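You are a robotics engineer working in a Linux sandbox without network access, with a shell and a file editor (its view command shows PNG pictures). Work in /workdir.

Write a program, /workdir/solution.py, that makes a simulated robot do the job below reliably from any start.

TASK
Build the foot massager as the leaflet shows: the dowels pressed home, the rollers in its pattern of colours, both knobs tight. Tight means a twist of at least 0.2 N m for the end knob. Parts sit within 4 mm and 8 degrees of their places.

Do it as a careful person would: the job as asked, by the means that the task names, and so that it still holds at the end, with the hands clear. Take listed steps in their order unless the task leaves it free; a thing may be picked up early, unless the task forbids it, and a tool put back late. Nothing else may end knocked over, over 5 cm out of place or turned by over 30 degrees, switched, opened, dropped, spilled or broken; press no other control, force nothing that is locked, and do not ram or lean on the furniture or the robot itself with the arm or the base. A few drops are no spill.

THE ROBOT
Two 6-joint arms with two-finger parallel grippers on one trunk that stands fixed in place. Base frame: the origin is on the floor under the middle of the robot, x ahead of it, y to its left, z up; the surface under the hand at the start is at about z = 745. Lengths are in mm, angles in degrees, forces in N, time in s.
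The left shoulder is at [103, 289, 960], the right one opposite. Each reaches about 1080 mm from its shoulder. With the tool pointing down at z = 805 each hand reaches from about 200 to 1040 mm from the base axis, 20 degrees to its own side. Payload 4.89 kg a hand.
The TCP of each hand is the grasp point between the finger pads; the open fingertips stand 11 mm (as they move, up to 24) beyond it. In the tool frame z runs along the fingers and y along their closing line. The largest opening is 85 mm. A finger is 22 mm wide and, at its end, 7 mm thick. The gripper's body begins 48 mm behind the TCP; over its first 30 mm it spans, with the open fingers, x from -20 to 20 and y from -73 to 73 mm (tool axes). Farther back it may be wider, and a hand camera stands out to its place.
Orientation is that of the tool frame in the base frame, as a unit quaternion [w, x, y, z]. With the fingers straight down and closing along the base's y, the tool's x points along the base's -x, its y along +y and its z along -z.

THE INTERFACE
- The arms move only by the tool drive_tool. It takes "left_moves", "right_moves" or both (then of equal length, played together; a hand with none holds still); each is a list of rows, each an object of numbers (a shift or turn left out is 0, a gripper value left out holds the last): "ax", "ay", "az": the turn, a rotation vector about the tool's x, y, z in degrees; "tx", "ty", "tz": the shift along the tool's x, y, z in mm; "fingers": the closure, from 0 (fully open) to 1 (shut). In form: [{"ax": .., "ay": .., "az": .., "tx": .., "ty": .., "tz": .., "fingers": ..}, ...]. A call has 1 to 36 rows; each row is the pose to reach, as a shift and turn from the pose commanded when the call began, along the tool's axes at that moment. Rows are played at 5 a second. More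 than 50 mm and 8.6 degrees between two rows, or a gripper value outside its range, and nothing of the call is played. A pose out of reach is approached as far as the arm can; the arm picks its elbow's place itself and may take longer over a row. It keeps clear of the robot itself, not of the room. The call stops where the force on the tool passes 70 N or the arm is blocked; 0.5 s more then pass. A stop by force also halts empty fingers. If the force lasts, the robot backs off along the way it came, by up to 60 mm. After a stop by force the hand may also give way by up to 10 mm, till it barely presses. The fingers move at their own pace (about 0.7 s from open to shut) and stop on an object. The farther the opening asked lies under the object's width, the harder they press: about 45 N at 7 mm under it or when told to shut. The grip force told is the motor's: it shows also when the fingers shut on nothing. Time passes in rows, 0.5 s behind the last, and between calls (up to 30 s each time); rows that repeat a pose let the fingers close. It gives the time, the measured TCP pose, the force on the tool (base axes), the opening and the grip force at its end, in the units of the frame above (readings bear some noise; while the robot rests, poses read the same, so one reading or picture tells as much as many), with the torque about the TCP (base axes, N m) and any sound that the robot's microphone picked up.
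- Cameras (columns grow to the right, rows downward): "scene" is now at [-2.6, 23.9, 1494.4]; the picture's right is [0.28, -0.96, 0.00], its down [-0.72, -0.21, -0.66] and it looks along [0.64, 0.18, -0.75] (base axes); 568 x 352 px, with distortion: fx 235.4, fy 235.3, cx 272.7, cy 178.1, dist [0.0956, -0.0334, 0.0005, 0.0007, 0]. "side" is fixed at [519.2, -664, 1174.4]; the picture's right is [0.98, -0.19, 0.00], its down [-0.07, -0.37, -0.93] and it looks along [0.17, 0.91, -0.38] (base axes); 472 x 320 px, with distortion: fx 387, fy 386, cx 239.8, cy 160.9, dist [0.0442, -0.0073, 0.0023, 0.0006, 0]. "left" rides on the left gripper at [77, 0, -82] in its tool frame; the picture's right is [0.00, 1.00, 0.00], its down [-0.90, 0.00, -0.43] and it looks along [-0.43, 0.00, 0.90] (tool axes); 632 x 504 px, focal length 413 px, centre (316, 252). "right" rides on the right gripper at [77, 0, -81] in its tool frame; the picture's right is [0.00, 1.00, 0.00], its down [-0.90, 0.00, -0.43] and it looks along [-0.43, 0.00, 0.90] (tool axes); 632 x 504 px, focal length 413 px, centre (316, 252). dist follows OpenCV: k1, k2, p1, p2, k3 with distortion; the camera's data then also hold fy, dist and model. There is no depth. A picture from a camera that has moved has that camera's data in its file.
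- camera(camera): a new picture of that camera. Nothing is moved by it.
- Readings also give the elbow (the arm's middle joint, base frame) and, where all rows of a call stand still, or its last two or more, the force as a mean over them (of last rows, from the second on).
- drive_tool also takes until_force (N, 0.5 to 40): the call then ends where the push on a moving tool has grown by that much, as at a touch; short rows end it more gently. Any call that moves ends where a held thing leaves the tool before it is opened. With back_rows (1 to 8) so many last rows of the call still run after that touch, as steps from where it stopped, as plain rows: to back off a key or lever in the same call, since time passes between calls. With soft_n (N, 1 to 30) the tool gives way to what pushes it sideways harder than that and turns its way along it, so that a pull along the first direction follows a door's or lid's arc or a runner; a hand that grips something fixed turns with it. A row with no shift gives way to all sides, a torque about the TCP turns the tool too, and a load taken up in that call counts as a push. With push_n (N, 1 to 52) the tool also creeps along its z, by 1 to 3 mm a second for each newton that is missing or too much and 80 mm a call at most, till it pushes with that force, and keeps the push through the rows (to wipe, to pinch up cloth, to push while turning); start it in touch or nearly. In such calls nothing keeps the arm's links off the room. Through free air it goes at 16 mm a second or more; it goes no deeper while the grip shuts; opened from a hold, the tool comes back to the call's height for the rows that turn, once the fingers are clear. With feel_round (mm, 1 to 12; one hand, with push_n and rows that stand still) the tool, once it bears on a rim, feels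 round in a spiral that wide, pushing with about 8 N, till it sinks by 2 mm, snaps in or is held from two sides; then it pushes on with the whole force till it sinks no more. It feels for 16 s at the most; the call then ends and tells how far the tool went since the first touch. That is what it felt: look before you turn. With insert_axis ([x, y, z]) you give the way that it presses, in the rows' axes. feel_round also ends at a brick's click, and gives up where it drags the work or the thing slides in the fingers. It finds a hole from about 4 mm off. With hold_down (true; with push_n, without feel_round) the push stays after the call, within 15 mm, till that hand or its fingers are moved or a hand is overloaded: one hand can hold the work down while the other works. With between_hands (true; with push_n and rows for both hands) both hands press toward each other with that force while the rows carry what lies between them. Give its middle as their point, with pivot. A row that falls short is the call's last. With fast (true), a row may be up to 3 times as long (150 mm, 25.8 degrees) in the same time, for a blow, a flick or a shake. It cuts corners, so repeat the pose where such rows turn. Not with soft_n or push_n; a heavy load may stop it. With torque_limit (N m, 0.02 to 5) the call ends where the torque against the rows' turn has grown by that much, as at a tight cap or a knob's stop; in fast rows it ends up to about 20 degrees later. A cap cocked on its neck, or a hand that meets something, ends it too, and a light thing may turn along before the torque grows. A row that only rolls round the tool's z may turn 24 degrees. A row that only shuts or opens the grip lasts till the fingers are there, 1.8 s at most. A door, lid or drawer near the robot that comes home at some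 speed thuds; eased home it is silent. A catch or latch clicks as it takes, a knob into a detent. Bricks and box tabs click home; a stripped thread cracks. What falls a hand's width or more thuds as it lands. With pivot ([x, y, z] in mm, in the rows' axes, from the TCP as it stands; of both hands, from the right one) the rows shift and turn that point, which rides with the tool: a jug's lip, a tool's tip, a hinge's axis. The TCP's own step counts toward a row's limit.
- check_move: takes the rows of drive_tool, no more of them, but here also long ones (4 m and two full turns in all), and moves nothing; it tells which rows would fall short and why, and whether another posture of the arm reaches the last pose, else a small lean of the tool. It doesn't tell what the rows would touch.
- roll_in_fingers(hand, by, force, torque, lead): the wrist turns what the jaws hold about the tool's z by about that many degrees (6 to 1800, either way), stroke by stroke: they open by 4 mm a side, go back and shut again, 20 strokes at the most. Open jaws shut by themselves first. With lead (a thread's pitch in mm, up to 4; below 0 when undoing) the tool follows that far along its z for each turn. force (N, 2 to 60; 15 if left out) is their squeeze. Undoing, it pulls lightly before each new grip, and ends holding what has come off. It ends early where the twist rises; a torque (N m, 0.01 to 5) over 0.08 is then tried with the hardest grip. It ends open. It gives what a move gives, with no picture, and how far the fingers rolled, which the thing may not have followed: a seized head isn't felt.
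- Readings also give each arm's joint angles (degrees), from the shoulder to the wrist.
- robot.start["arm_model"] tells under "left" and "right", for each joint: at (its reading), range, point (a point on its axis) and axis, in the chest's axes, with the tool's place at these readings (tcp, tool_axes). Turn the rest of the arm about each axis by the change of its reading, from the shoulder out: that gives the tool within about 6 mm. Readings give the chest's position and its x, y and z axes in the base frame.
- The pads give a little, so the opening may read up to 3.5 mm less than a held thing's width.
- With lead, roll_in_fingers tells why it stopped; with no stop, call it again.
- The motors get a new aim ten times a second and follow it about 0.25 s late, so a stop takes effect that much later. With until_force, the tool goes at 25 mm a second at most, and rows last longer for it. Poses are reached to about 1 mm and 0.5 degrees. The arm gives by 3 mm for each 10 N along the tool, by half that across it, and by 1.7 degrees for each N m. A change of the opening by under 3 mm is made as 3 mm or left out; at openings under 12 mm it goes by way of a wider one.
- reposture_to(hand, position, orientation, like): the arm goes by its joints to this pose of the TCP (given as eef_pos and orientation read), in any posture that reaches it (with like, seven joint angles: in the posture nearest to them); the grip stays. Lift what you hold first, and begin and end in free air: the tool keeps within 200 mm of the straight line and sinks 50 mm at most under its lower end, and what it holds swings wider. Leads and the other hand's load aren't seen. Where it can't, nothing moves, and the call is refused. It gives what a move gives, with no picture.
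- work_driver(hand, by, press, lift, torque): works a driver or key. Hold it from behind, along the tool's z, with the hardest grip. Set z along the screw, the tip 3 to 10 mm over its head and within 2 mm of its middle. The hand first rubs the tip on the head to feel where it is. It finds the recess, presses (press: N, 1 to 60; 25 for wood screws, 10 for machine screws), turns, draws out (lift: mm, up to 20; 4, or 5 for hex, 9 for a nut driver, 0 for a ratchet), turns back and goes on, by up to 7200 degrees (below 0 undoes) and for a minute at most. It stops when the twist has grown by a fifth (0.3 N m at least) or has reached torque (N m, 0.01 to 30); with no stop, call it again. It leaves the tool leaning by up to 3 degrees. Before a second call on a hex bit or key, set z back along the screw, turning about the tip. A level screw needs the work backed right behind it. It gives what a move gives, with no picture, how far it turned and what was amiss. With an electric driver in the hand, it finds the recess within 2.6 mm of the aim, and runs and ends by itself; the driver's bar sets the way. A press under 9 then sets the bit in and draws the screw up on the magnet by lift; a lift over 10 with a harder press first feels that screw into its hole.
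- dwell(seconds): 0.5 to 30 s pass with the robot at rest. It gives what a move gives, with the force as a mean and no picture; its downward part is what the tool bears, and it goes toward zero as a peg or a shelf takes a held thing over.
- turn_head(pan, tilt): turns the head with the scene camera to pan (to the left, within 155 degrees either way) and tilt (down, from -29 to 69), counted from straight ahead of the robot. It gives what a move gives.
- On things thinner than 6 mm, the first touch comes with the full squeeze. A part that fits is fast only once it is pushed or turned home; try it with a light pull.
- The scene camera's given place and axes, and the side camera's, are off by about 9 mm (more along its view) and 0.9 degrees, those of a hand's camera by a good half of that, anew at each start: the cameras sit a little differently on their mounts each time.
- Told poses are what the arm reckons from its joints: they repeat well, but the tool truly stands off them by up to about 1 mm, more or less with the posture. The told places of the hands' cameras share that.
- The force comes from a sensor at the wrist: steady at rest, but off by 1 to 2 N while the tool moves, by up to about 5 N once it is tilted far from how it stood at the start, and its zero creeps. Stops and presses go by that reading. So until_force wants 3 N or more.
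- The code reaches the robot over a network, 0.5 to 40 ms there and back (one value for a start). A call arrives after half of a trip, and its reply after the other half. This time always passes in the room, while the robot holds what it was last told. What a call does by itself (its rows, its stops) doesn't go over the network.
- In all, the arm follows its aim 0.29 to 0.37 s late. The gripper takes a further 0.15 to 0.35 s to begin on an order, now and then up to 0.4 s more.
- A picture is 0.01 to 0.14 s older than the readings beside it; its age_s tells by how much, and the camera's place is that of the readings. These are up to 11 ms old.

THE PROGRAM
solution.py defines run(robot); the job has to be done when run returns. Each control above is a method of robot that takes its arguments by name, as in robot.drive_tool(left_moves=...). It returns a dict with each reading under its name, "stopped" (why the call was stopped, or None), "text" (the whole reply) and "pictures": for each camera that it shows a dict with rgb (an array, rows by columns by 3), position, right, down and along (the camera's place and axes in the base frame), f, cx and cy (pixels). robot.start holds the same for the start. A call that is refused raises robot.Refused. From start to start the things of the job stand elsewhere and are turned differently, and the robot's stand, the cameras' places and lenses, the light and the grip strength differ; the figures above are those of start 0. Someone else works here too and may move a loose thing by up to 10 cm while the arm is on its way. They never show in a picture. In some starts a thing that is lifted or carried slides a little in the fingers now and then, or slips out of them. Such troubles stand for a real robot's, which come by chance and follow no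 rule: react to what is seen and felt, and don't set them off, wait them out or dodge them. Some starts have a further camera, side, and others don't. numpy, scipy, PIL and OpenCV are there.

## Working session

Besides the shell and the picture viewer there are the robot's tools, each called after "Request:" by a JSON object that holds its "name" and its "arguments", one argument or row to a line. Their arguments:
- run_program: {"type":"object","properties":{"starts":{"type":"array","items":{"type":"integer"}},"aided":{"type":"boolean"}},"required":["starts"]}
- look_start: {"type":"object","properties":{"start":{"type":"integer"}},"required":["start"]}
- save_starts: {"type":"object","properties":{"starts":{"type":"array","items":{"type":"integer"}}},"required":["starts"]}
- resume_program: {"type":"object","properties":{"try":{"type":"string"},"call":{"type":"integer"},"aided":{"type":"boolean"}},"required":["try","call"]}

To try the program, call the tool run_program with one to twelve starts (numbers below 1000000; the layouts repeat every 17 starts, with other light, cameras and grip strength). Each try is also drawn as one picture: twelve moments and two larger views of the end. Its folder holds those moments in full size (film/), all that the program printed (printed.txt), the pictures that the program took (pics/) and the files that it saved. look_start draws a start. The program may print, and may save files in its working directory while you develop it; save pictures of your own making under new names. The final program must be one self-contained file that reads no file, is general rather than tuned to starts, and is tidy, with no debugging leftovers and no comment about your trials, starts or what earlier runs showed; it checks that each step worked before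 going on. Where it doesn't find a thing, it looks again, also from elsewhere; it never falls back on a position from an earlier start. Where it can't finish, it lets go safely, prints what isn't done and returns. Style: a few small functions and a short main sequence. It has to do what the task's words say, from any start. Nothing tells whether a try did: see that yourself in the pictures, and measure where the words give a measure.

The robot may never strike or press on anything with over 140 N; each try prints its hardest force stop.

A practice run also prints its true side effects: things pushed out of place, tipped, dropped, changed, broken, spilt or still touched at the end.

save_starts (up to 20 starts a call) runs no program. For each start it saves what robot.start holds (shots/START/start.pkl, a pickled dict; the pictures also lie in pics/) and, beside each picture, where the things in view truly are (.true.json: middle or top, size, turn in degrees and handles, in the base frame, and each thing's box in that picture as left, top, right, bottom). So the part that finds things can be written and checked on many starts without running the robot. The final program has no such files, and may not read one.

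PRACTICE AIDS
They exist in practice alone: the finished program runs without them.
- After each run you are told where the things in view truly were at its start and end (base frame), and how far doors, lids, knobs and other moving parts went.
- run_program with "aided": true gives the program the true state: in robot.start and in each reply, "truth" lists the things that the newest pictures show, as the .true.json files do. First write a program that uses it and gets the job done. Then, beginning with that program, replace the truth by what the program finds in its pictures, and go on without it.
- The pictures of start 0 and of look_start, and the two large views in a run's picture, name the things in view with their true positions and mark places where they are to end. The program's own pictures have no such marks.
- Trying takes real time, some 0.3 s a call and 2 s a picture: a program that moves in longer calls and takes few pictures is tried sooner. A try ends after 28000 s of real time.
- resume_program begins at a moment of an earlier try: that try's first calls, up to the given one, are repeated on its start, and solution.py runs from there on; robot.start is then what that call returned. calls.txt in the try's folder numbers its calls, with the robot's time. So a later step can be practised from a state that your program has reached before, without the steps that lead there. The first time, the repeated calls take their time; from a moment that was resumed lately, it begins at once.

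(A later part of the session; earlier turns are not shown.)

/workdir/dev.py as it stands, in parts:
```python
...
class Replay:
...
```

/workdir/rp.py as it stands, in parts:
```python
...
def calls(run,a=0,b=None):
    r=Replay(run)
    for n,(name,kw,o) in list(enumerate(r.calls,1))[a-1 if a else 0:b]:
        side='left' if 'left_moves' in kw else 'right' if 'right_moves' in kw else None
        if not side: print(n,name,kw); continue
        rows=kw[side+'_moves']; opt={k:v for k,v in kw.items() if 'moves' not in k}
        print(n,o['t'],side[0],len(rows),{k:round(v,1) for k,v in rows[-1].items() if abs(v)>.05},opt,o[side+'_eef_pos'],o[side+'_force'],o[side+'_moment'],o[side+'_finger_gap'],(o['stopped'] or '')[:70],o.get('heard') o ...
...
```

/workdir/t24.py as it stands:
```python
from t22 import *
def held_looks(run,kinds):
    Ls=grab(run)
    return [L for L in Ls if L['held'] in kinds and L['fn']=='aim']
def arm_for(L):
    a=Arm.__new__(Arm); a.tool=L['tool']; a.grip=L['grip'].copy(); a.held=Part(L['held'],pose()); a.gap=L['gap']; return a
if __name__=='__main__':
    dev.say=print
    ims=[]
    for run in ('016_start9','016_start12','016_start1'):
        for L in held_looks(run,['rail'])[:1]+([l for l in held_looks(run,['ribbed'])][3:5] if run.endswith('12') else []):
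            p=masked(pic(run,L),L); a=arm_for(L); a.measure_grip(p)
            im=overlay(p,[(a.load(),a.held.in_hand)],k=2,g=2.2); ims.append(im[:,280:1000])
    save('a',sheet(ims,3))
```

```bash
cd /workdir && cat src/f_job.py; cat devlog.py; cat mk.sh; cat ed.py; cat rp.py
```

```text
# ---------------------------------------------------------------- the job

STEPS = ([Part('dowel', pose((x, 0, DOWEL_TOP - 143))) for x in DOWELS]
         + [Part(kind, pose((x, 0, BASE_TOP + 30 * n))) for n, layer in enumerate(STUDDED_LAYERS) for kind, x in zip(layer, DOWELS)]
         + [Part(kind, pose((x, 0, BASE_TOP + 40 * n))) for n, layer in enumerate(RIBBED_LAYERS) for kind, x in zip(layer, RODS)]
         + [Part('rail', pose(UP * SHOULDER))] + [Part('knob', pose((x, 0, SHOULDER + 16))) for x in RODS])

# The heights of a part's underside where it first meets the frame, and where it is surely on its way.
ENTRY = {'dowel': (BASE_TOP, BASE_TOP - 3.5), 'red': (DOWEL_TOP, DOWEL_TOP - 10), 'brown': (DOWEL_TOP, DOWEL_TOP - 10),
         'ribbed': (ROD_TOP, SHOULDER - 10), 'rail': (ROD_TOP, SHOULDER + 4), 'knob': (ROD_TOP, ROD_TOP + 4)}
# How a part is lowered: mm a row, and the forces at which to stop, one after the other.
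FEEL = {'dowel': (1.5, [14]), 'red': (5, [9]), 'brown': (5, [9]), 'ribbed': (4, [10]), 'rail': (1.5, [4, 12]), 'knob': (2, [5])}
NUDGES = [pose()] + [pose(2 * heading(angle)) for angle in (0, 180, 60, 240, 120, 300)]
TWISTS = [pose(turn=UP * angle) for angle in (1, -1)]


def best_take(bench, arm, part, tilt):
    return bench.best_pose(arm, part, tilt, part.pose, TABLE + 240, bench.posts(ignoring=part))


def best_put(bench, arm, step, tilt):
    """The best way to hold a part on the frame, as far down its peg as the hand has room."""
    if step.kind == 'knob' and tilt:
        return Choice(np.inf, None)
    goal, posts = bench.on_frame(step), bench.posts()
    heights = np.arange(0, max(ENTRY[step.kind][1] - step.place[2] - 8, 1), 10)
    ways = [(bench.best_pose(arm, goal, tilt, raised(goal.pose, height), TABLE + 240, posts), height) for height in heights]
    return min((Choice(way.cost + height / 3, way.tool) for way, height in ways), key=cost_of)


def cost_of(choice):
    return choice[0]


def pick(bench, arm, part, tool):
    """Takes a loose part, after a close look at it."""
    say(' pick', part.kind, part.place, arm.side, np.round(yaw_and_tilt(tool)))  # DEV
    bench.use(arm).travel(raised(tool, 90), part.width + 16)
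    before, picture = part.place, arm.look()
    ok = part.confirmed([picture], (16, 8, 4, 2))  # DEV
    say('  seen', round(part.share, 2), part.place - before, part.colour([picture]))  # DEV
    if not ok:
        raise Setback(f'a {part.kind} part was no longer in its place')
    yaw, tilt = yaw_and_tilt(tool)
    if part.length > part.width:
        yaw += wrap(2 * (yaw_of(part.pose) - yaw)) / 2
    upright = pose(part.place, UP * yaw)
    if arm.move(upright @ inverse(grip_on(part, tilt)), until_force=6):
        raise Setback(f'the fingers met something on the way to a {part.kind} part')
    arm.shut()
    say('  gap', arm.gap, show(inverse(grip_on(part, tilt)) @ inverse(arm.tool) @ upright))  # DEV
    if abs(arm.gap - part.width) > 3:
        raise Setback(f'the fingers missed a {part.kind} part')
    bench.parts.remove(part)
    arm.held, arm.grip = part, inverse(arm.tool) @ upright
    arm.grip[1, 3] = grip_on(part, tilt)[1, 3]
    part.pose, arm.first_grip, arm.tilt = upright, arm.grip, round(tilt)
    arm.move(raised(arm.tool, 30), step=15)
    arm.rise(arm.safe_height())


def put_down(bench, arm, tool):
    """Stands the held part on the table."""
    part = arm.held
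    arm.travel(raised(tool, 40))
    arm.move(raised(tool, -6), step=10, until_force=4)
    part.pose = pose([*place_of(arm.load())[:2], part.place[2]], UP * yaw_of(arm.load()))
    arm.open(part.width + 14)
    bench.parts.append(part)
    arm.rise(arm.safe_height())


def free_spots(bench, part):
    spots = grid(bench.table, np.arange(70, 380, 50), np.arange(bench.middle - 400, min(bench.middle + 400, -120), 50))
    spots, posts = spots.reshape(-1, 3), bench.posts(ignoring=part)
    room = (np.linalg.norm(spots[:, None, :2] - posts[:, :2], axis=2) - posts[:, 2]).min(1)
    return [Part(part.kind, pose(spot, UP * yaw_of(part.pose))) for spot in spots[room > part.length / 2 + 25]]


def fetch(bench, step):
    """Gets a part for a step into a hand that can fit it, if need be by way of a free spot on the table."""
    for arm in bench.arms:
        if arm.held:
            return arm
    parts = [part for part in bench.parts if part.kind == step.kind]
    if not parts:
        raise Setback(f'no {step.kind} part was found')
    holds = list(product(bench.arms, TILTS))
    puts = {hold: best_put(bench, hold[0], step, hold[1]).cost + 5 * (hold[0] is not bench.working) for hold in holds}
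    takes = {(part, hold): best_take(bench, hold[0], part, hold[1]) for part in parts for hold in holds}
    away = {part: np.linalg.norm(part.place - bench.frame.place) / 25 for part in parts}
    part, hold = min(takes, key=lambda way: takes[way].cost + puts[way[1]] + away[way[0]])
    say(' cost', np.round([takes[part, hold].cost, puts[hold]]))  # DEV
    if np.isfinite(takes[part, hold].cost + puts[hold]):
        pick(bench, hold[0], part, takes[part, hold].tool)
        return hold[0]
    (part, (arm, tilt)), (fitter, fitter_tilt) = min(takes, key=lambda way: takes[way].cost), min(puts, key=puts.get)
    spots = [(best_take(bench, arm, spot, tilt).cost + best_take(bench, fitter, spot, fitter_tilt).cost
              + np.linalg.norm(spot.place - part.place) / 50, spot) for spot in free_spots(bench, part)]
    cost, spot = min(spots, key=cost_of, default=(np.inf, None))
    say(' relay', cost, takes[part, (arm, tilt)].cost, puts[fitter, fitter_tilt])  # DEV
    if part.kind == 'dowel' or np.isinf(cost + takes[part, (arm, tilt)].cost + puts[fitter, fitter_tilt]):
        raise Setback(f'no {step.kind} part could be reached')
    pick(bench, arm, part, takes[part, (arm, tilt)].tool)
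    put_down(bench, arm, best_take(bench, arm, spot, tilt).tool)
    pick(bench, fitter, part, best_take(bench, fitter, part, fitter_tilt).tool)
    return fitter


def aim(bench, arm, step, tool):
    """Looks at the frame and the held part together; returns the pose at which to let the part go."""
    yaw, tilt = yaw_and_tilt(tool)
    goal = inverse(bench.frame.pose) @ tool @ grip_on(step, tilt)
    spots = [(50, 75), (-50, 75), (-50, -75), (50, -75)] if step.kind == 'rail' else [step.place[:2]]
    views = []
    for spot in carry(bench.frame.pose, [(x, y, ENTRY[step.kind][0]) for x, y in spots]):
        tools = [viewpoint(spot + ahead * heading(yaw), yaw, tilt, height)
                 for height in (TABLE + 240, arm.safe_height()) for ahead in (0, 20, -20)]
        costs = bench.costs(arm, tools, arm.spheres(), bench.posts())
        views.append(Choice(costs.min(), tools[costs.argmin()]))
    pictures = []
    for view in [view for view in views if np.isfinite(view.cost)] or views[:1]:
        arm.travel(view.tool)
        pictures.append(arm.look())
    if not bench.measure_frame(pictures):
        raise Setback('the frame was no longer in its place')
    return bench.frame.pose @ goal


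def feel_in(arm, goal, entry, entered):
    """Lowers the held part from its entry height toward a pose. Where it does not enter, it is lifted clear again."""
    hover, (speed, forces) = raised(goal, entry + 4 - goal[2, 3]), FEEL[arm.held.kind]
    arm.line_up(hover)
    weight = arm.force[2]
    for force in forces:
        touched = arm.bring(raised(goal, -3), step=speed, until_force=force)
        say('  try', touched, show(inverse(goal) @ arm.load()), 'z', round(arm.load()[2, 3] - TABLE, 1), arm.force)  # DEV
        if not touched or arm.load()[2, 3] > entry - 3:
            break
    if arm.load()[2, 3] < entered:
        return True
    arm.look()
    arm.bring(hover)
    jammed = arm.force[2] < weight - 5
    if jammed:
        say('  JAMMED', arm.force)  # DEV
        arm.bring(goal, step=speed, until_force=20)
    return jammed


def set_on(bench, arm, step):
    """Lowers the held part into its hole or onto its pegs, feeling for the way in."""
    put = best_put(bench, bench.use(arm), step, arm.tilt)
    if np.isinf(put.cost):
        put_down(bench, arm, best_take(bench, arm, arm.held, arm.tilt).tool)
        raise Setback('the frame was out of reach')
    goal = aim(bench, arm, step, put.tool)
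    entry, entered = (bench.frame.place[2] + height for height in ENTRY[step.kind])
    say(' put', np.round(yaw_and_tilt(put.tool)), 'at', place_of(goal))  # DEV
    arm.travel(raised(goal, entry + 15 - goal[2, 3]) @ inverse(arm.grip))
    if not any(feel_in(arm, goal @ nudge, entry, entered) for nudge in NUDGES + TWISTS * (step.kind == 'rail')):
        raise Setback(f'a {step.kind} part would not go on')
    if step.kind == 'knob':
        start_thread(arm)
    arm.open(step.width + 14)
    arm.rise(arm.safe_height())


def upright_hold(bench, step):
    """The arm that best reaches a fitted part from straight above, and its tool pose there."""
    ways = [(best_put(bench, arm, step, 0), arm) for arm in bench.arms]
    way, arm = min(ways, key=lambda way: way[0].cost + 5 * (way[1] is not bench.working))
    if np.isinf(way.cost):
        raise Setback(f'the {step.kind} was out of reach')
    return bench.use(arm), way.tool


def height_on_frame(bench, step):
    """Looks how far the part of a step stands above its place on the frame; None if it is not there."""
    top = bench.on_frame(step).place + UP * step.height
    views = (bench.view(arm, top, yaw_and_tilt(arm.tool)[0], TABLE + 240)
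             for arm in sorted(bench.arms, key=lambda arm: arm is not bench.working))
    picture = next(filter(None, views), None)
    if not picture or not bench.measure_frame([picture], [step]) and not bench.measure_frame([picture]):
        raise Setback('the frame was not seen in its place')
    picture = bench.seen_from_above(picture, bench.frame.pose, bench.fitted, step.place[2] + step.height)
    spread = {'dowel': (1, 1, 2, 1, 1, 0), 'knob': (1, 1, 4, 0, 0, 0)}.get(step.kind, (1, 1, 1, 0, 0, 0))
    expected = bench.on_frame(step).pose
    found, share = locate([(picture, step.on_frame)], expected, spread, (12, 6, 2) if step.kind == 'knob' else (4, 2))
    say('  on', round(share, 2), show(inverse(expected) @ found))  # DEV
    return found[2, 3] - expected[2, 3] if share > .52 else None


def press_home(bench, step):
    """Presses a dowel down with the shut fingertips."""
    arm, tool = upright_hold(bench, step)
    top = carry(bench.frame.pose, [*step.place[:2], DOWEL_TOP + fingertip(0)])
    tool = pose(top - place_of(tool)) @ tool
    arm.travel(raised(tool, 20), 0)
    arm.move(raised(tool, -5), step=3, until_force=5)
    say('  touch', place_of(arm.tool) - top, arm.force)  # DEV
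    arm.drive([{}] * 8, push_n=50)
    proud = arm.tool[2, 3] - top[2]
    say('  press', place_of(arm.tool) - top, arm.force, arm.heard)  # DEV
    arm.rise(arm.safe_height())
    if proud > 2.3 and not any('snap' in hand.heard for hand in bench.arms):
        raise Setback('a dowel did not go home')


def turn(arm, by, rate, **options):
    rows = math.ceil(abs(by) / rate)
    arm.drive([{'az': by * (n + 1) / rows} for n in range(rows)], **options)
    say('  turn', round(by), place_of(arm.tool), round(float(arm.posture(arm.tool)[2])), arm.force, arm.moment, arm.gap, bool(arm.stopped))  # DEV
    return bool(arm.stopped)


def start_thread(arm):
    turn(arm, 160 - arm.posture(arm.tool)[2], 15, push_n=4, torque_limit=.12)


def regrip(arm, tool, roll):
    """Opens, rolls the wrist back to an angle and grips the knob again, no lower than a tool pose."""
    place = [*tool[:2, 3], max(arm.tool[2, 3], tool[2, 3])]
    arm.open(40, lift=5)
    turn(arm, roll - arm.posture(arm.tool)[2], 24)
    arm.move(tool_pose(place, yaw_and_tilt(arm.tool)[0], 0))
    arm.shut()
    if abs(arm.gap - KINDS['knob'].width) > 3:
        raise Setback('the fingers missed a knob')


def tighten(bench, step):
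    """Screws a knob down stroke by stroke. Pressing on it keeps the frame from turning along."""
    arm, tool = upright_hold(bench, step)
    arm.travel(raised(tool, 30), 40)
    arm.move(raised(tool, 6), until_force=5)
    tight = False
    for _ in range(12):
        regrip(arm, tool, -160)
        if turn(arm, 320, 9, push_n=10, torque_limit=.15):
            regrip(arm, tool, 0)
            arm.drive([{}] * 6, push_n=14)
            if tight := turn(arm, 25, 1.2, push_n=14, torque_limit=.33):
                break
    arm.open(42, lift=5)
    arm.rise(arm.safe_height())
    height = height_on_frame(bench, step)
    if not tight or height is None or height > 3.5:
        raise Setback('a knob did not come down tight')


def clear_hands(bench):
    for arm in bench.arms:
        if not arm.held and arm.gap < 75:
            arm.open(min(arm.gap + 12, 85))
        arm.rise(arm.safe_height())


def do_step(bench, step):
    """Fits a part and makes it fast. After a setback it takes stock of the table and tries again."""
    for arm in bench.arms:
        arm.heard = ''
    for attempt in range(6):
        try:
            if attempt:
                clear_hands(bench)
            if attempt or not bench.frame:
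                bench.survey()
                say('  survey', dict(__import__('collections').Counter(p.kind for p in bench.parts)))  # DEV
            if not attempt or any(arm.held for arm in bench.arms) or height_on_frame(bench, step) is None:
                set_on(bench, fetch(bench, step), step)
                if height_on_frame(bench, step) is None:
                    raise Setback(f'a {step.kind} part did not stay in its place')
            if step.kind == 'dowel':
                press_home(bench, step)
            if step.kind == 'knob':
                tighten(bench, step)
            bench.fitted.append(step)
            return True
        except (Setback, bench.robot.Refused) as setback:
            say('SETBACK', len(bench.robot.calls), setback)  # DEV
            print('Setback:', setback)
            if attempt == 2: break  # DEV
    return False


def leave(bench):
    """Puts back what is still held and takes the hands away."""
    for arm in bench.arms:
        with suppress(Setback):
            if arm.held:
                put_down(bench, arm, arm.held.pose @ inverse(arm.grip))
            clear_hands(bench)
            bench.park(arm)


def run(robot):
    bench = Bench(robot)
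    for step in STEPS:
        say('STEP', step.kind, step.place, 'call', len(robot.calls), 't', robot.t)  # DEV
        if not do_step(bench, step):
            print('Not done:', ', '.join(step.kind for step in STEPS[len(bench.fitted):]))
            break
    leave(bench)




# ---- dev logging
import pickle, time, traceback
LOG = open('log.txt', 'w')
def say(*a): print(*a, file=LOG, flush=True)
np.set_printoptions(suppress=True, precision=2, linewidth=250)
def show(T): return np.r_[T[:3, 3], Rotation.from_matrix(T[:3, :3]).as_rotvec(degrees=True)].round(1)
def true_frame(T):
    for t in REC.truth or []:
        if 'frame' in t['name']: return np.r_[T[:2, 3] - t['centre'][:2], wrap(2 * (yaw_of(T) - t['yaw'])) / 2].round(1)
class Recorder:
    def __init__(s, robot):
        s.r, s.start, s.Refused, s.calls, s.truth, s.t = robot, robot.start, robot.Refused, [], None, 0
    def __getattr__(s, name):
        def call(**kw):
            o = getattr(s.r, name)(**kw); rec = dict(o); s.t = o.get('t', s.t)
            if o.get('truth'): s.truth = o['truth']
            if o.get('pictures'):
                rec['pictures'] = {k: dict(p, rgb=cv2.imencode('.png', p['rgb'], [cv2.IMWRITE_PNG_COMPRESSION, 1])[1]) for k, p in o['pictures'].items()}
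            s.calls.append((name, kw, rec))
            if o.get('heard') or (o.get('stopped') and 'as much as was asked' not in o['stopped']): say('   !', len(s.calls), round(s.t), name, o.get('heard'), (o.get('stopped') or '')[:120])
            return o
        return call
real_run = run
def run(robot):
    global REC
    REC = Recorder(robot)
    try: real_run(REC)
    except Exception: say(traceback.format_exc()); print('CRASH')
    finally: pickle.dump((robot.start, REC.calls), open('calls.pkl', 'wb'))
#!/bin/sh
# mk.sh [extra files]: builds solution.py
cd /workdir && cat src/*.py "$@" > solution.py && python3 -c "import ast;ast.parse(open('/workdir/solution.py').read())" && wc -l solution.py
def sub(f,a,b,new):
    s=open(f).read(); i=s.index(a); j=s.index(b,i) if b else len(s); open(f,'w').write(s[:i]+new+s[j:])
def rep(f,a,b):
    s=open(f).read(); assert a in s,a; open(f,'w').write(s.replace(a,b))
A,B,C,D,E,F=['/workdir/src/'+n+'.py' for n in 'a_head b_vision c_parts d_arm e_bench f_job'.split()]
# replay helper: python3 -i / import; runs the current src against a recorded run, keeping pictures
from dev import *
def calls(run,a=0,b=None):
    r=Replay(run)
    for n,(name,kw,o) in list(enumerate(r.calls,1))[a-1 if a else 0:b]:
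        side='left' if 'left_moves' in kw else 'right' if 'right_moves' in kw else None
        if not side: print(n,name,kw); continue
        rows=kw[side+'_moves']; opt={k:v for k,v in kw.items() if 'moves' not in k}
        print(n,o['t'],side[0],len(rows),{k:round(v,1) for k,v in rows[-1].items() if abs(v)>.05},opt,o[side+'_eef_pos'],o[side+'_force'],o[side+'_moment'],o[side+'_finger_gap'],(o['stopped'] or '')[:70],o.get('heard') or '')
if __name__=='__main__': calls(sys.argv[1],*map(int,sys.argv[2:]))
```

View /workdir/v/a.png

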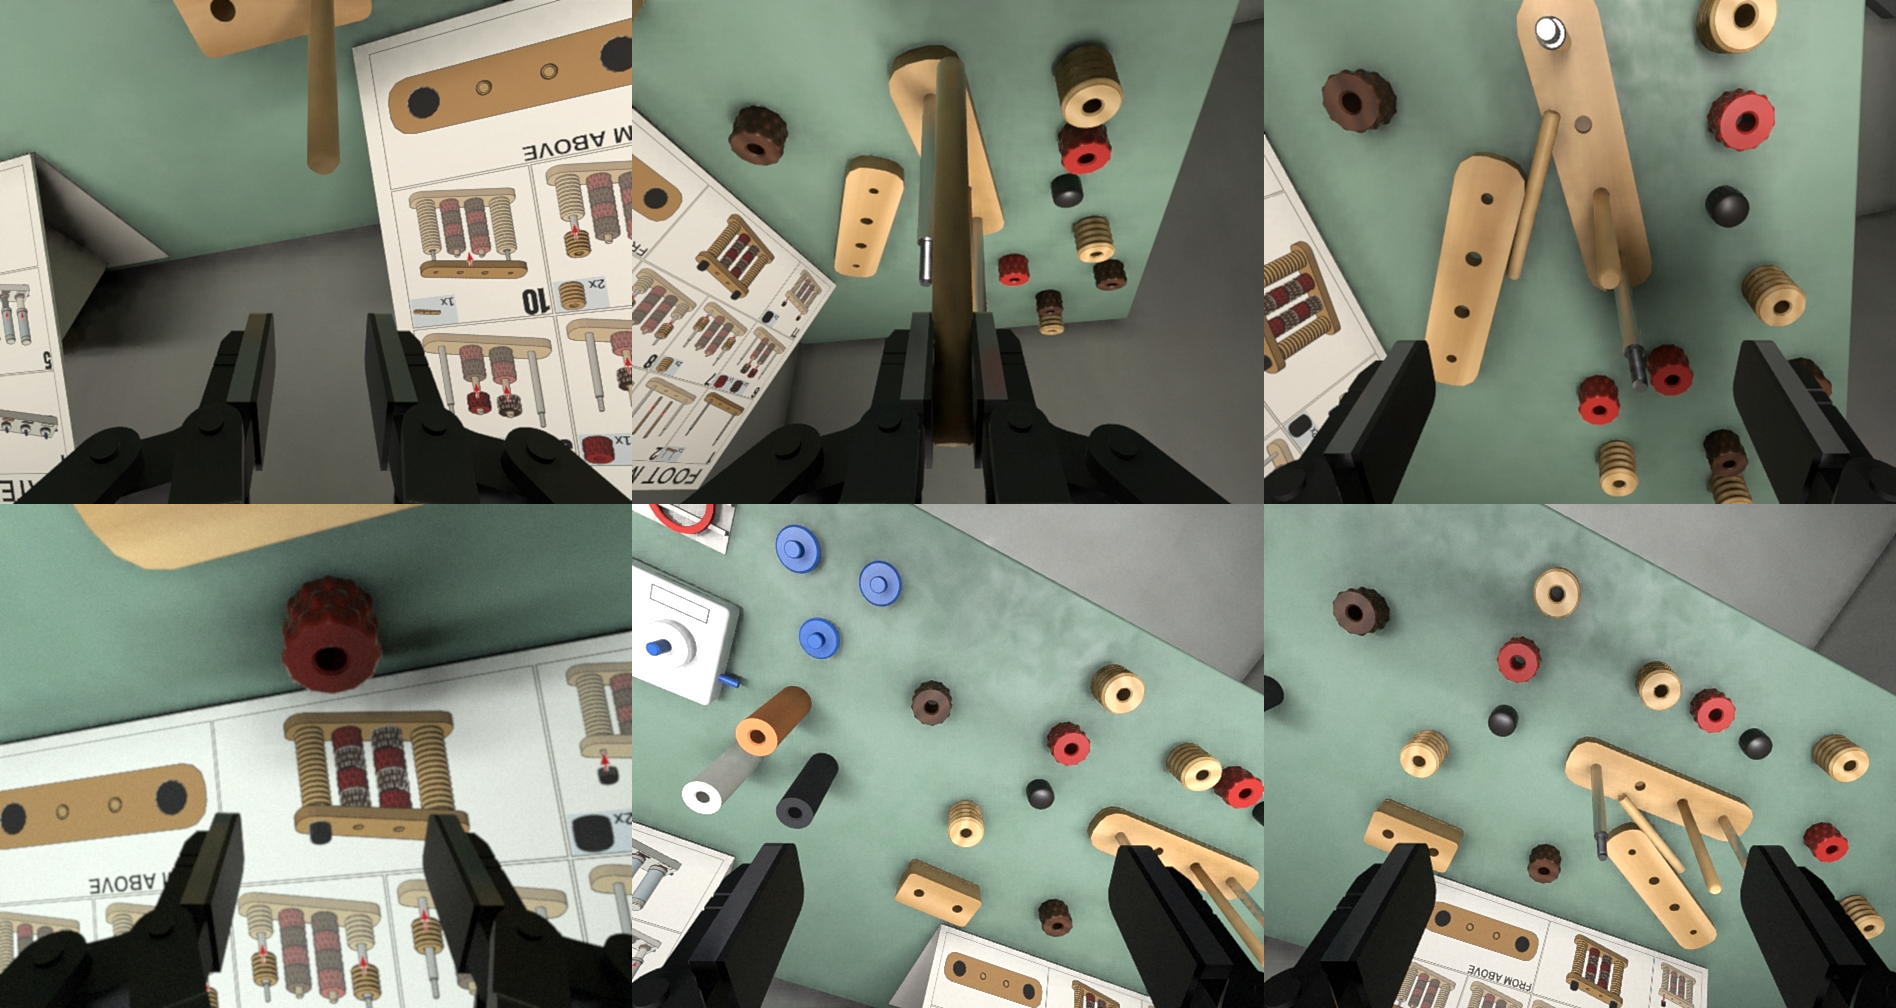

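```bash
cd /workdir && cat dev.py common.py grab.py t33.py; ls runs | tail -12
```

```text
from common import *
import sys,time
for f in sorted(glob.glob('/workdir/src/*.py')): exec(compile(open(f).read(),f,'exec'))
np.set_printoptions(suppress=True,precision=2,linewidth=220)
def overlay(pic,items,k=2,g=1.4):
    im=zoom(pic.data['rgb'],k,g); im[cv2.resize(pic.shown,None,fx=k,fy=k,interpolation=0)==0]//=2
    for T,outl in items:
        for b,c in outl:
            e=trace(pic,inverse(pic.pose)@T,b,c,2)
            h=cv2.convexHull(((pic.project(carry(T,b))+.5)*k*16).astype('i4')); cv2.polylines(im,[h],True,(255,255,0),1,cv2.LINE_AA,4)
            for u in e.pixels: cv2.circle(im,tuple(((u+.5)*k).astype(int)),1,(255,0,255),-1)
    return im
def say(*a): print(*a)
def show(T): return np.r_[T[:3, 3], Rotation.from_matrix(T[:3, :3]).as_rotvec(degrees=True)].round(1)
def true_frame(T): return None
class Replay:
    class Refused(Exception): pass
    class End(BaseException): pass
    def __init__(s,run):
        s.start,s.calls=pickle.load(open(f'/workdir/runs/{run}/calls.pkl','rb')); s.n=0; s.truth=None
    def reply(s,n):
        o=dict(s.calls[n][2])
        if o.get('pictures'): o['pictures']={k:dict(p,rgb=cv2.imdecode(p['rgb'],1)) for k,p in o['pictures'].items()}
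        return o
    def __getattr__(s,name):
        def call(**kw):
            if s.n>=len(s.calls) or s.calls[s.n][0]!=name: raise s.End(f'diverged at {s.n}')
            s.n+=1; o=s.reply(s.n-1); s.truth=o.get('truth') or s.truth; s.t=o.get('t',0); return o
        return call
import pickle,cv2,numpy as np,json,glob
def start(i): return pickle.load(open(f'/workdir/shots/{i}/start.pkl','rb'))
def truth(i):
    th={}
    for f in glob.glob(f'/workdir/shots/{i}/pics/*.true.json'):
        for t in json.load(open(f))['things']: th[(t['name'],tuple(t['centre']))]=t
    return list(th.values())
def sheet(ims,cols):
    h=max(m.shape[0] for m in ims); w=max(m.shape[1] for m in ims)
    rows=-(-len(ims)//cols)
    o=np.zeros((rows*h,cols*w,3),np.uint8)
    for i,m in enumerate(ims):
        if m.ndim==2: m=np.dstack([m]*3)
        o[i//cols*h:i//cols*h+m.shape[0],i%cols*w:i%cols*w+m.shape[1]]=m
    return o
def save(n,m): cv2.imwrite('/workdir/v/'+n+'.png',np.ascontiguousarray(m[...,::-1]) if m.ndim==3 else m)
def zoom(m,k,g=1.0): return cv2.resize(np.clip(m*float(g),0,255).astype(np.uint8),None,fx=k,fy=k,interpolation=cv2.INTER_CUBIC)
def data(i):
    f=sorted(glob.glob(f'/workdir/runs/00[34]_start{i}/shots.pkl'))
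    return pickle.load(open(f[-1],'rb')) if f else None
HAVE=[0,1,2,3,4,5,6,7,8,10,11,12]
# replays a run with the solution.py it was made with; returns every look with its state
from common import *
import dev,sys,os
def grab(run):
    f=f'/workdir/runs/{run}/looks.pkl'
    if os.path.exists(f): return pickle.load(open(f,'rb'))
    src=open(f'/workdir/runs/{run}/solution.py').read().split('# ---- dev logging')[0]
    g={'say':lambda *a:None,'show':dev.show,'true_frame':lambda T:None}; exec(src,g)
    r=dev.Replay(run); out=[]; B=[]
    oi=g['Bench'].__init__
    def init(s,*a): B.append(s); oi(s,*a)
    g['Bench'].__init__=init
    ol=g['Arm'].look
    def look(s,*a):
        grip=None if s.grip is None else s.grip.copy(); p=ol(s,*a); b=B[0]
        out.append(dict(n=r.n,side=s.side,mount=s.mount,tool=s.tool,gap=s.gap,held=s.held and s.held.kind,grip=grip,fn=sys._getframe(1).f_code.co_name,
            frame=b.frame and b.frame.pose,fitted=[(q.kind,q.pose) for q in b.fitted],parts=[(q.kind,q.pose) for q in b.parts],truth=r.truth,
            part=(lambda q:q and (q.kind,q.pose))(sys._getframe(1).f_locals.get('part'))))
        return p
    g['Arm'].look=look
    r.t=0
    class R(dev.Replay):
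        pass
    try: g['run'](r)
    except BaseException as e: print('replay end',repr(e),r.n,len(r.calls))
    pickle.dump(out,open(f,'wb')); return out
_R={}
def pic(run,L,fingers=False):
    if run not in _R: _R[run]=dev.Replay(run)
    return dev.Picture(_R[run].reply(L['n']-1)['pictures'][L['side']],L['mount'],L['tool'])
from dev import *
def raw(run,ns,g=1.3):
    r=Replay(run); return [zoom(list(r.reply(n-1)['pictures'].values())[0]['rgb'],1,g) for n in ns]
def cams(run,a=0,b=9999):
    return [n for n,c in enumerate(Replay(run).calls,1) if c[0]=='camera' and a<=n<=b]
if __name__=='__main__':
    ims=raw('018_start19',cams('018_start19',58,79))+raw('018_start20',cams('018_start20',196,199))
    ims+=raw('018_start19',cams('018_start19',80,104)[6:8])
    save('a',sheet(ims,3))
015_start0
016_start1
016_start12
016_start16
016_start9
017_start16
018_start19
018_start20
018_start21
018_start26
018_start29
018_start33
```

```bash
cd /workdir && sed -n 1,45p runs/018_start19/log.txt | cut -c1-200; python3 rp.py 018_start19 58 80 | cut -c1-230
```

```text
STEP dowel [27.  0.  7.] call 0 t 0
  planks [(array([908.58, 282.77, 744.64]), np.float64(0.58)), (array([781.77, 204.24, 743.  ]), np.float64(0.84))]
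  survey {'rail': 1, 'stand': 1, 'dowel': 2, 'brown': 4, 'ribbed': 6, 'red': 4, 'knob': 2}
 cost [16. 17.]
 pick dowel [954.73 -58.   749.  ] right [ 27. -28.]
  seen 0.91 [1.41 0.19 0.  ] wood
  gap 11.9 [-0.3 -0.7  0.6 -0.2  0.  -0.3]
  grip dowel 0.96 [ 1.7 -0.9  0.4  0.1  2.  -0. ]
  frame 0.92 [-1.7  1.   1.2 -0.2] truth [-0.2 -1.5  0.1]
 put [ 46. -28.] at [780.23 229.5  751.22]
  try True [-0.  -0.9  4.5 -0.3 -0.1 -0.4] z 10.7 [-0.8  0.1 13.1]
  frame 0.88 [-0.1 -0.3  0.4 -0.1] truth [ 0.  -1.6 -0. ]
  on 0.95 [-0.6 -0.1  1.7 -0.1  0.5 -0. ]
  touch [ 0.93 -0.12  5.35] [-0.2  0.4  0.7]
   ! 54 88 drive_tool snap 
  press [ 2.83 -1.22 -0.55] [-0.2 -0.5 49.5] snap
STEP dowel [-27.   0.   7.] call 56 t 90.7
 cost [19. 23.]
 pick dowel [957.61  -4.15 749.  ] left [-18. -35.]
  seen 0.9 [2.65 1.23 0.  ] wood
  gap 11.5 [-0.1  0.2  0.1 -0.1  0.1 -0.3]
  grip dowel 0.86 [ 0.4 -1.  -8.2  0.1 -0.9 -0. ]
  frame 0.99 [-0.2 -1.2  0.2  0.1] truth [ 1.2 -1.7  0.1]
 put [ 76. -35.] at [782.74 175.3  751.89]
  try True [-0.1  0.4  2.5  0.3 -0.2  0.1] z 9.4 [-1.7  1.6  9.3]
  frame 0.61 [ 0.   0.4 -0.3  0.2] truth [ 0.8 -1.7  0.2]
  on 0.26 [-0.4  0.  -0.1  0.1 -0.1  0. ]
SETBACK 78 a dowel part did not stay in its place
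  planks [(array([781.67, 202.93, 743.28]), np.float64(0.83)), (array([908.6 , 282.01, 744.34]), np.float64(0.44))]
  survey {'rail': 1, 'stand': 1, 'brown': 4, 'ribbed': 6, 'red': 4, 'knob': 3}
  frame 0.63 [-0.2  1.   1.   0.1] truth [-0.3 -1.3  0.2]
  on 0.31 [-0.2  0.3 -0.7 -0.4 -0.  -0. ]
SETBACK 105 no dowel part was found
  planks [(array([782.38, 203.82, 742.84]), np.float64(0.8)), (array([908.84, 283.08, 744.81]), np.float64(0.44))]
  survey {'rail': 1, 'stand': 1, 'brown': 4, 'ribbed': 6, 'red': 4, 'knob': 2}
  frame 0.56 [-0.3  1.3  1.4  0.1] truth [ 0.  -0.5  0.3]
  on 0.14 [ 0.3  0.5  0.   0.7 -0.5  0. ]
SETBACK 133 no dowel part was found
58 94.3 l 2 {'tx': 6.5, 'ty': -0.4, 'tz': 10.3, 'ay': -0.2, 'az': 0.3} {} [954.3, -2.9, 973.0] [-1.3, -0.4, 0.6] [0.03, -0.14, 0.03] 28.0  
59 camera {'camera': 'left'}
60 98.8 l 4 {'tx': 51.2, 'ty': 1.7, 'tz': 74.6, 'ay': 0.1, 'az': -0.2} {'until_force': 6} [955.7, -1.8, 882.4] [-1.7, 0.3, 0.9] [-0.05, -0.14, -0.03] 28.0  
61 100.3 l 2 {'fingers': 1.0} {} [955.7, -1.8, 882.4] [-1.7, 0.0, 0.5] [-0.02, -0.2, -0.01] 11.5  
62 101.5 l 3 {'tx': -17.3, 'tz': -24.5} {} [955.7, -1.8, 912.1] [-1.3, 0.1, 0.0] [-0.04, -0.17, -0.04] 11.5  
63 103.3 l 6 {'tx': -96.5, 'ty': 0.2, 'tz': -137.4} {} [955.5, -1.7, 1080.3] [-1.4, -0.2, 0.4] [0.01, -0.15, -0.01] 11.5  
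64 106.8 l 14 {'tx': 171.9, 'ty': -33.2, 'tz': -120.5, 'ax': -53.8, 'ay': 0.1, 'az': -76.7} {} [746.1, 31.9, 1080.6] [0.0, 0.7, -0.6] [-0.05, 0.0, 0.03] 11.5  
65 108.2 l 4 {'tx': 55.7, 'ty': 0.1, 'tz': 77.7, 'ax': -0.1, 'ay': -0.3, 'az': -0.4} {} [745.8, 31.0, 985.3] [-0.3, 0.5, -0.5] [-0.04, -0.03, 0.03] 11.5  
66 camera {'camera': 'left'}
67 109.7 l 4 {'tx': -54.8, 'ty': -0.1, 'tz': -77.3} {} [745.3, 31.3, 1079.8] [-0.4, 1.1, -0.3] [-0.13, -0.06, -0.01] 11.5  
68 111.5 l 5 {'tx': -117.7, 'ty': -0.4, 'tz': 83.0, 'ax': -0.3, 'ay': 0.6, 'az': -0.3} {} [780.4, 170.8, 1080.1] [-0.1, 0.5, -0.5] [-0.04, -0.02, 0.03] 11.5  
69 113.2 l 6 {'tx': 93.1, 'ty': -1.2, 'tz': 135.1, 'ax': 0.3, 'az': -0.1} {} [782.2, 170.1, 915.4] [-0.5, 0.7, -0.5] [-0.06, -0.06, 0.01] 11.5  
70 114.2 l 2 {'tx': 5.6, 'ty': 1.7, 'tz': 8.8, 'ax': -0.2, 'ay': 0.1, 'az': 0.2} {} [780.2, 171.5, 905.9] [-0.3, 0.8, -0.7] [-0.06, -0.05, 0.02] 11.5  
71 115.2 l 2 {'tx': 0.9, 'ty': -0.7, 'tz': 0.5, 'ax': 0.2, 'ay': -0.1} {} [780.6, 170.6, 904.5] [-0.5, 0.9, -0.4] [-0.1, -0.06, 0.0] 11.5  
72 116.2 l 2 {'tx': -0.5, 'ty': -0.1, 'tz': -0.2, 'ax': -0.4, 'ay': 0.2, 'az': -0.2} {} [781.6, 170.9, 904.8] [-0.4, 0.8, -0.3] [-0.1, -0.04, 0.01] 11.5  
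73 119.2 l 12 {'tx': 9.1, 'ty': 0.8, 'tz': 12.9, 'ax': 0.2, 'ay': -0.1} {'until_force': 14} [780.8, 170.2, 894.5] [-1.7, 1.6, 9.3] [0.02, 0.11, 0.02] 11.5  
74 121.1 l 2 {} {} [780.7, 170.2, 894.5] [-0.3, 1.0, -0.4] [-0.1, -0.04, 0.02] 25.9  
75 122.5 l 4 {'tx': -51.7, 'ty': 0.4, 'tz': -74.3} {} [779.6, 171.6, 979.5] [-0.6, 0.5, -0.8] [-0.01, -0.08, -0.02] 25.9  
76 123.5 l 2 {'tx': -2.2, 'ty': -1.4, 'tz': -5.1, 'ax': -0.6, 'ay': -0.2, 'az': 0.4} {} [780.8, 170.6, 984.9] [-0.1, 0.7, -0.6] [-0.05, -0.02, 0.01] 25.9  
77 125.3 l 6 {'tx': -33.5, 'ty': -0.8, 'tz': 23.2, 'ax': 0.4, 'ay': 34.8, 'az': -0.1} {} [791.1, 209.4, 985.2] [-0.1, 0.2, -0.9] [-0.03, -0.01, -0.02] 85.0  
78 camera {'camera': 'left'}
79 128.2 l 11 {'tx': -274.2, 'ty': 229.3, 'tz': -94.1, 'ax': 3.3, 'ay': -6.5, 'az': 51.3} {} [631.9, 529.3, 1079.1] [-0.3, 0.2, -0.5] [-0.05, -0.05, -0.01] 85.0  
80 camera {'camera': 'left'}
```

```bash
cd /workdir && python3 - <<'E'
from dev import *
r=Replay('018_start20')
for n in (196,197,199):
    print(n, r.calls[n-1][0], r.calls[n-1][2]['text'][:1500]); print()
print(r.calls[198][1])
E
cat runs/018_start33/log.txt | head -30; cat t26.py
```

```text
196 drive_tool t: 346.9
left_eef_pos: [980.1, 153.6, 983.2]
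left_orientation: [0.237, 0.126, 0.963, -0.03]
left_force: [-0.4, 1.9, 1.3]
left_moment: [-0.24, 0.03, -0.15]
left_finger_gap: 55.2
left_grasp_force: 0.1
left_joint angles: [7.2, 57.0, 0.0, 38.9, 123.3, 86.5, -6.9]
left_elbow: [413.0, 368.0, 1192.0]
right_eef_pos: [294.2, -460.9, 1419.2]
right_orientation: [0.002, 0.087, 0.996, -0.001]
right_force: [-0.6, 0.2, 0.0]
right_moment: [-0.03, -0.09, 0.02]
right_finger_gap: 85.3
right_grasp_force: 0.0
right_joint angles: [-44.2, -21.0, 0.0, 60.1, 39.4, 90.0, -34.2]
right_elbow: [-44.0, -309.0, 1357.0]
left joints allow a turn about the tool's z of: [160.0, -180.0]
chest position: [-0.0, -0.2, 960.2]
chest axes: [[1.0, -0.0001, 0.0], [0.0001, 1.0, 0.0], [0.0, 0.0, 1.0]]
head pan, tilt: [13.3, 44.8]

197 drive_tool t: 348.4
left_eef_pos: [980.6, 151.1, 866.2]
left_orientation: [0.241, 0.125, 0.962, -0.033]
left_force: [-0.2, 1.8, 1.5]
left_moment: [-0.23, 0.05, -0.15]
left_finger_gap: 55.2
left_grasp_force: 0.1
left_joint angles: [7.3, 62.0, 0.0, 47.0, 136.9, 86.3, -6.6]
left_elbow: [431.0, 364.8, 1160.0]
right_eef_pos: [294.2, -460.8, 1419.2]
right_orientation: [0.002, 0.087, 0.996, -0.001]
right_force: [-0.5, 0.4, 0.0]
right_moment: [-0.05, -0.1, 0.01]
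right_finger_gap: 85.3
right_grasp_force: 0.2
right_joint angles: [-44.2, -21.0, 0.0, 60.1, 39.4, 90.0, -34.2]
right_elbow: [-44.0, -309.0, 1357.0]
left joints allow a turn about the tool's z of: [160.0, -180.0]
chest position: [-0.0, -0.2, 960.2]
chest axes: [[1.0, 0.0, 0.0], [0.0, 1.0, 0.0], [0.0, 0.0, 1.0]]
head pan, tilt: [13.3, 44.8]

199 drive_tool t: 353.0
left_eef_pos: [980.9, 151.9, 790.8]
left_orientation: [0.249, 0.126, 0.96, -0.033]
left_force: [-0.2, 1.8, 0.9]
left_moment: [-0.24, 0.04, -0.16]
left_finger_gap: 55.2
left_grasp_force: 0.1
left_joint angles: [7.2, 67.3, 0.0, 48.7, 144.7, 86.2, -6.7]
left_elbow: [447.9, 363.9, 1124.0]
right_eef_pos: [292.2, -461.3, 1419.4]
right_orientation: [0.002, 0.087, 0.996, -0.001]
right_force: [0.4, 0.7, -0.2]
right_moment: [-0.07, 0.04, 0.0]
right_finger_gap: 85.3
right_grasp_force: 0.1
right_joint angles: [-44.2, -21.0, 0.0, 60.1, 39.4, 90.0, -34.2]
right_elbow: [-44.0, -309.0, 1357.0]
left joints allow a turn about the tool's z of: [160.0, -180.0]
the left forearm leant on something, up to 57 N
chest position: [-1.2, -0.4, 959.9]
chest axes: [[1.0, 0.0, 0.0016], [0.0, 1.0, 0.0004], [-0.0016, -0.0004, 1.0]]
head pan, tilt: [13.3, 44.8]
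hardest press of base, trunk or arm so far: 57 N

{'left_moves': [{'tx': 14.714571644493162, 'ty': 0.38365661659207717, 'tz': 26.193755598949735, 'ax': -0.14073373561929653, 'ay': 0.05099348729285513, 'az': 0.1306560351887325}, {'tx': 29.429143288986097, 'ty': 0.7673132331841543, 'tz': 52.38751119789953, 'ax': -0.11776755261884092, 'ay': 0.10198695605820472, 'az': 0.17371068219440589}, {'tx': 44.14371493347903, 'ty': 1.1509698497762884, 'tz': 78.5812667968492, 'ax': -0.09483964310310992, 'ay': 0.15298038776843004, 'az': 0.2167857669962421}, {'tx': 44.14371493347903, 'ty': 1.1509698497762884, 'tz': 78.5812667968492, 'ax': -0.09483964310310992, 'ay': 0.15298038776843004, 'az': 0.2167857669962421}], 'until_force': 6}
STEP dowel [27.  0.  7.] call 0 t 0
Traceback (most recent call last):
  File "solution.py", line 1103, in run
    try: real_run(REC)
         ~~~~~~~~^^^^^
  File "solution.py", line 1069, in run
    if not do_step(bench, step):
           ~~~~~~~^^^^^^^^^^^^^
  File "solution.py", line 1036, in do_step
    bench.survey()
    ~~~~~~~~~~~~^^
  File "solution.py", line 739, in survey
    arm.mount = calibrate(views[arm], planks)
                ~~~~~~~~~^^^^^^^^^^^^^^^^^^^^
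  File "solution.py", line 414, in calibrate
    x, counts = fit(views, placing, [3, 3, 3, .8, .8, .8, 1] + [10, 10, 2] * len(planks), (16, 12, 6, 3, 2))
                ~~~^^^^^^^^^^^^^^^^^^^^^^^^^^^^^^^^^^^^^^^^^^^^^^^^^^^^^^^^^^^^^^^^^^^^^^^^^^^^^^^^^^^^^^^^^
  File "solution.py", line 187, in fit
    for (picture, outlines), placed in zip(views, placing(x * spread))]
                                                  ~~~~~~~^^^^^^^^^^^^
  File "solution.py", line 411, in placing
    return inverse(pose(rough + x[:3], x[3:6])) @ np.concatenate([[hand], told @ shifts[[n for _, n in sights]]])
                                                                          ~~~~~^~~~~~~~~~~~~~~~~~~~~~~~~~~~~~~~
ValueError: matmul: Input operand 1 has a mismatch in its core dimension 0, with gufunc signature (n?,k),(k,m?)->(n?,m?) (size 0 is different from 4)

from t24 import *
dev.say=lambda *a:None
def near(L,p):
    t=min(L['truth'],key=lambda t:np.linalg.norm(np.array(t['centre'])-p)); return np.array(t['centre']),t['name']
for run in sys.argv[1:]:
    Ls=grab(run); R={}
    for i,L in enumerate(Ls):
        yaw,tilt=yaw_and_tilt(L['tool']); H=pose(turn=-UP*yaw)[:3,:3]
        if L['fn']=='pick':
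            p=masked(pic(run,L),L); q=Part(*L['part'])
            if not q.confirmed([p],(16,8,4,2)): continue
            c=q.place+UP*q.height/2; t,n=near(L,c); last=(H@(c-t))
            R.setdefault((L['side'],'pick'),[]).append(last)
        if L['fn']=='aim' and L['held']:
            p=masked(pic(run,L),L); q=Part(L['held'],pose()); m=pose(UP*q.grip_height)
            f,sh=locate([(p,[(b-place_of(m),c) for b,c in q.in_hand])],L['tool']@L['grip']@m,(3,1,3,.3,3,.3),(20,10,5,3))
            c=carry(f@inverse(m),UP*q.height/2); t,n=near(L,c); c0=carry(L['tool']@L['grip'],UP*q.height/2)
            if sh>.65 and np.linalg.norm(c-t)<8:
                R.setdefault((L['side'],'hand'),[]).append(H@(c-t)); R.setdefault((L['side'],'told'),[]).append(H@(c0-t))
    for L,p,fitted,t in cases(run):
        if L['fn']=='aim' and t and len(fitted)<17:
            yaw,tilt=yaw_and_tilt(L['tool']); H=pose(turn=-UP*yaw)[:3,:3]
            F,sh=measure(p,fitted,L['frame']); R.setdefault((L['side'],'frame'),[]).append(H@(place_of(F)-[*t['centre'][:2],TABLE]))
    for k in sorted(R): print(run,k,len(R[k]),np.mean(R[k],0).round(1),np.std(R[k],0).round(1))
```

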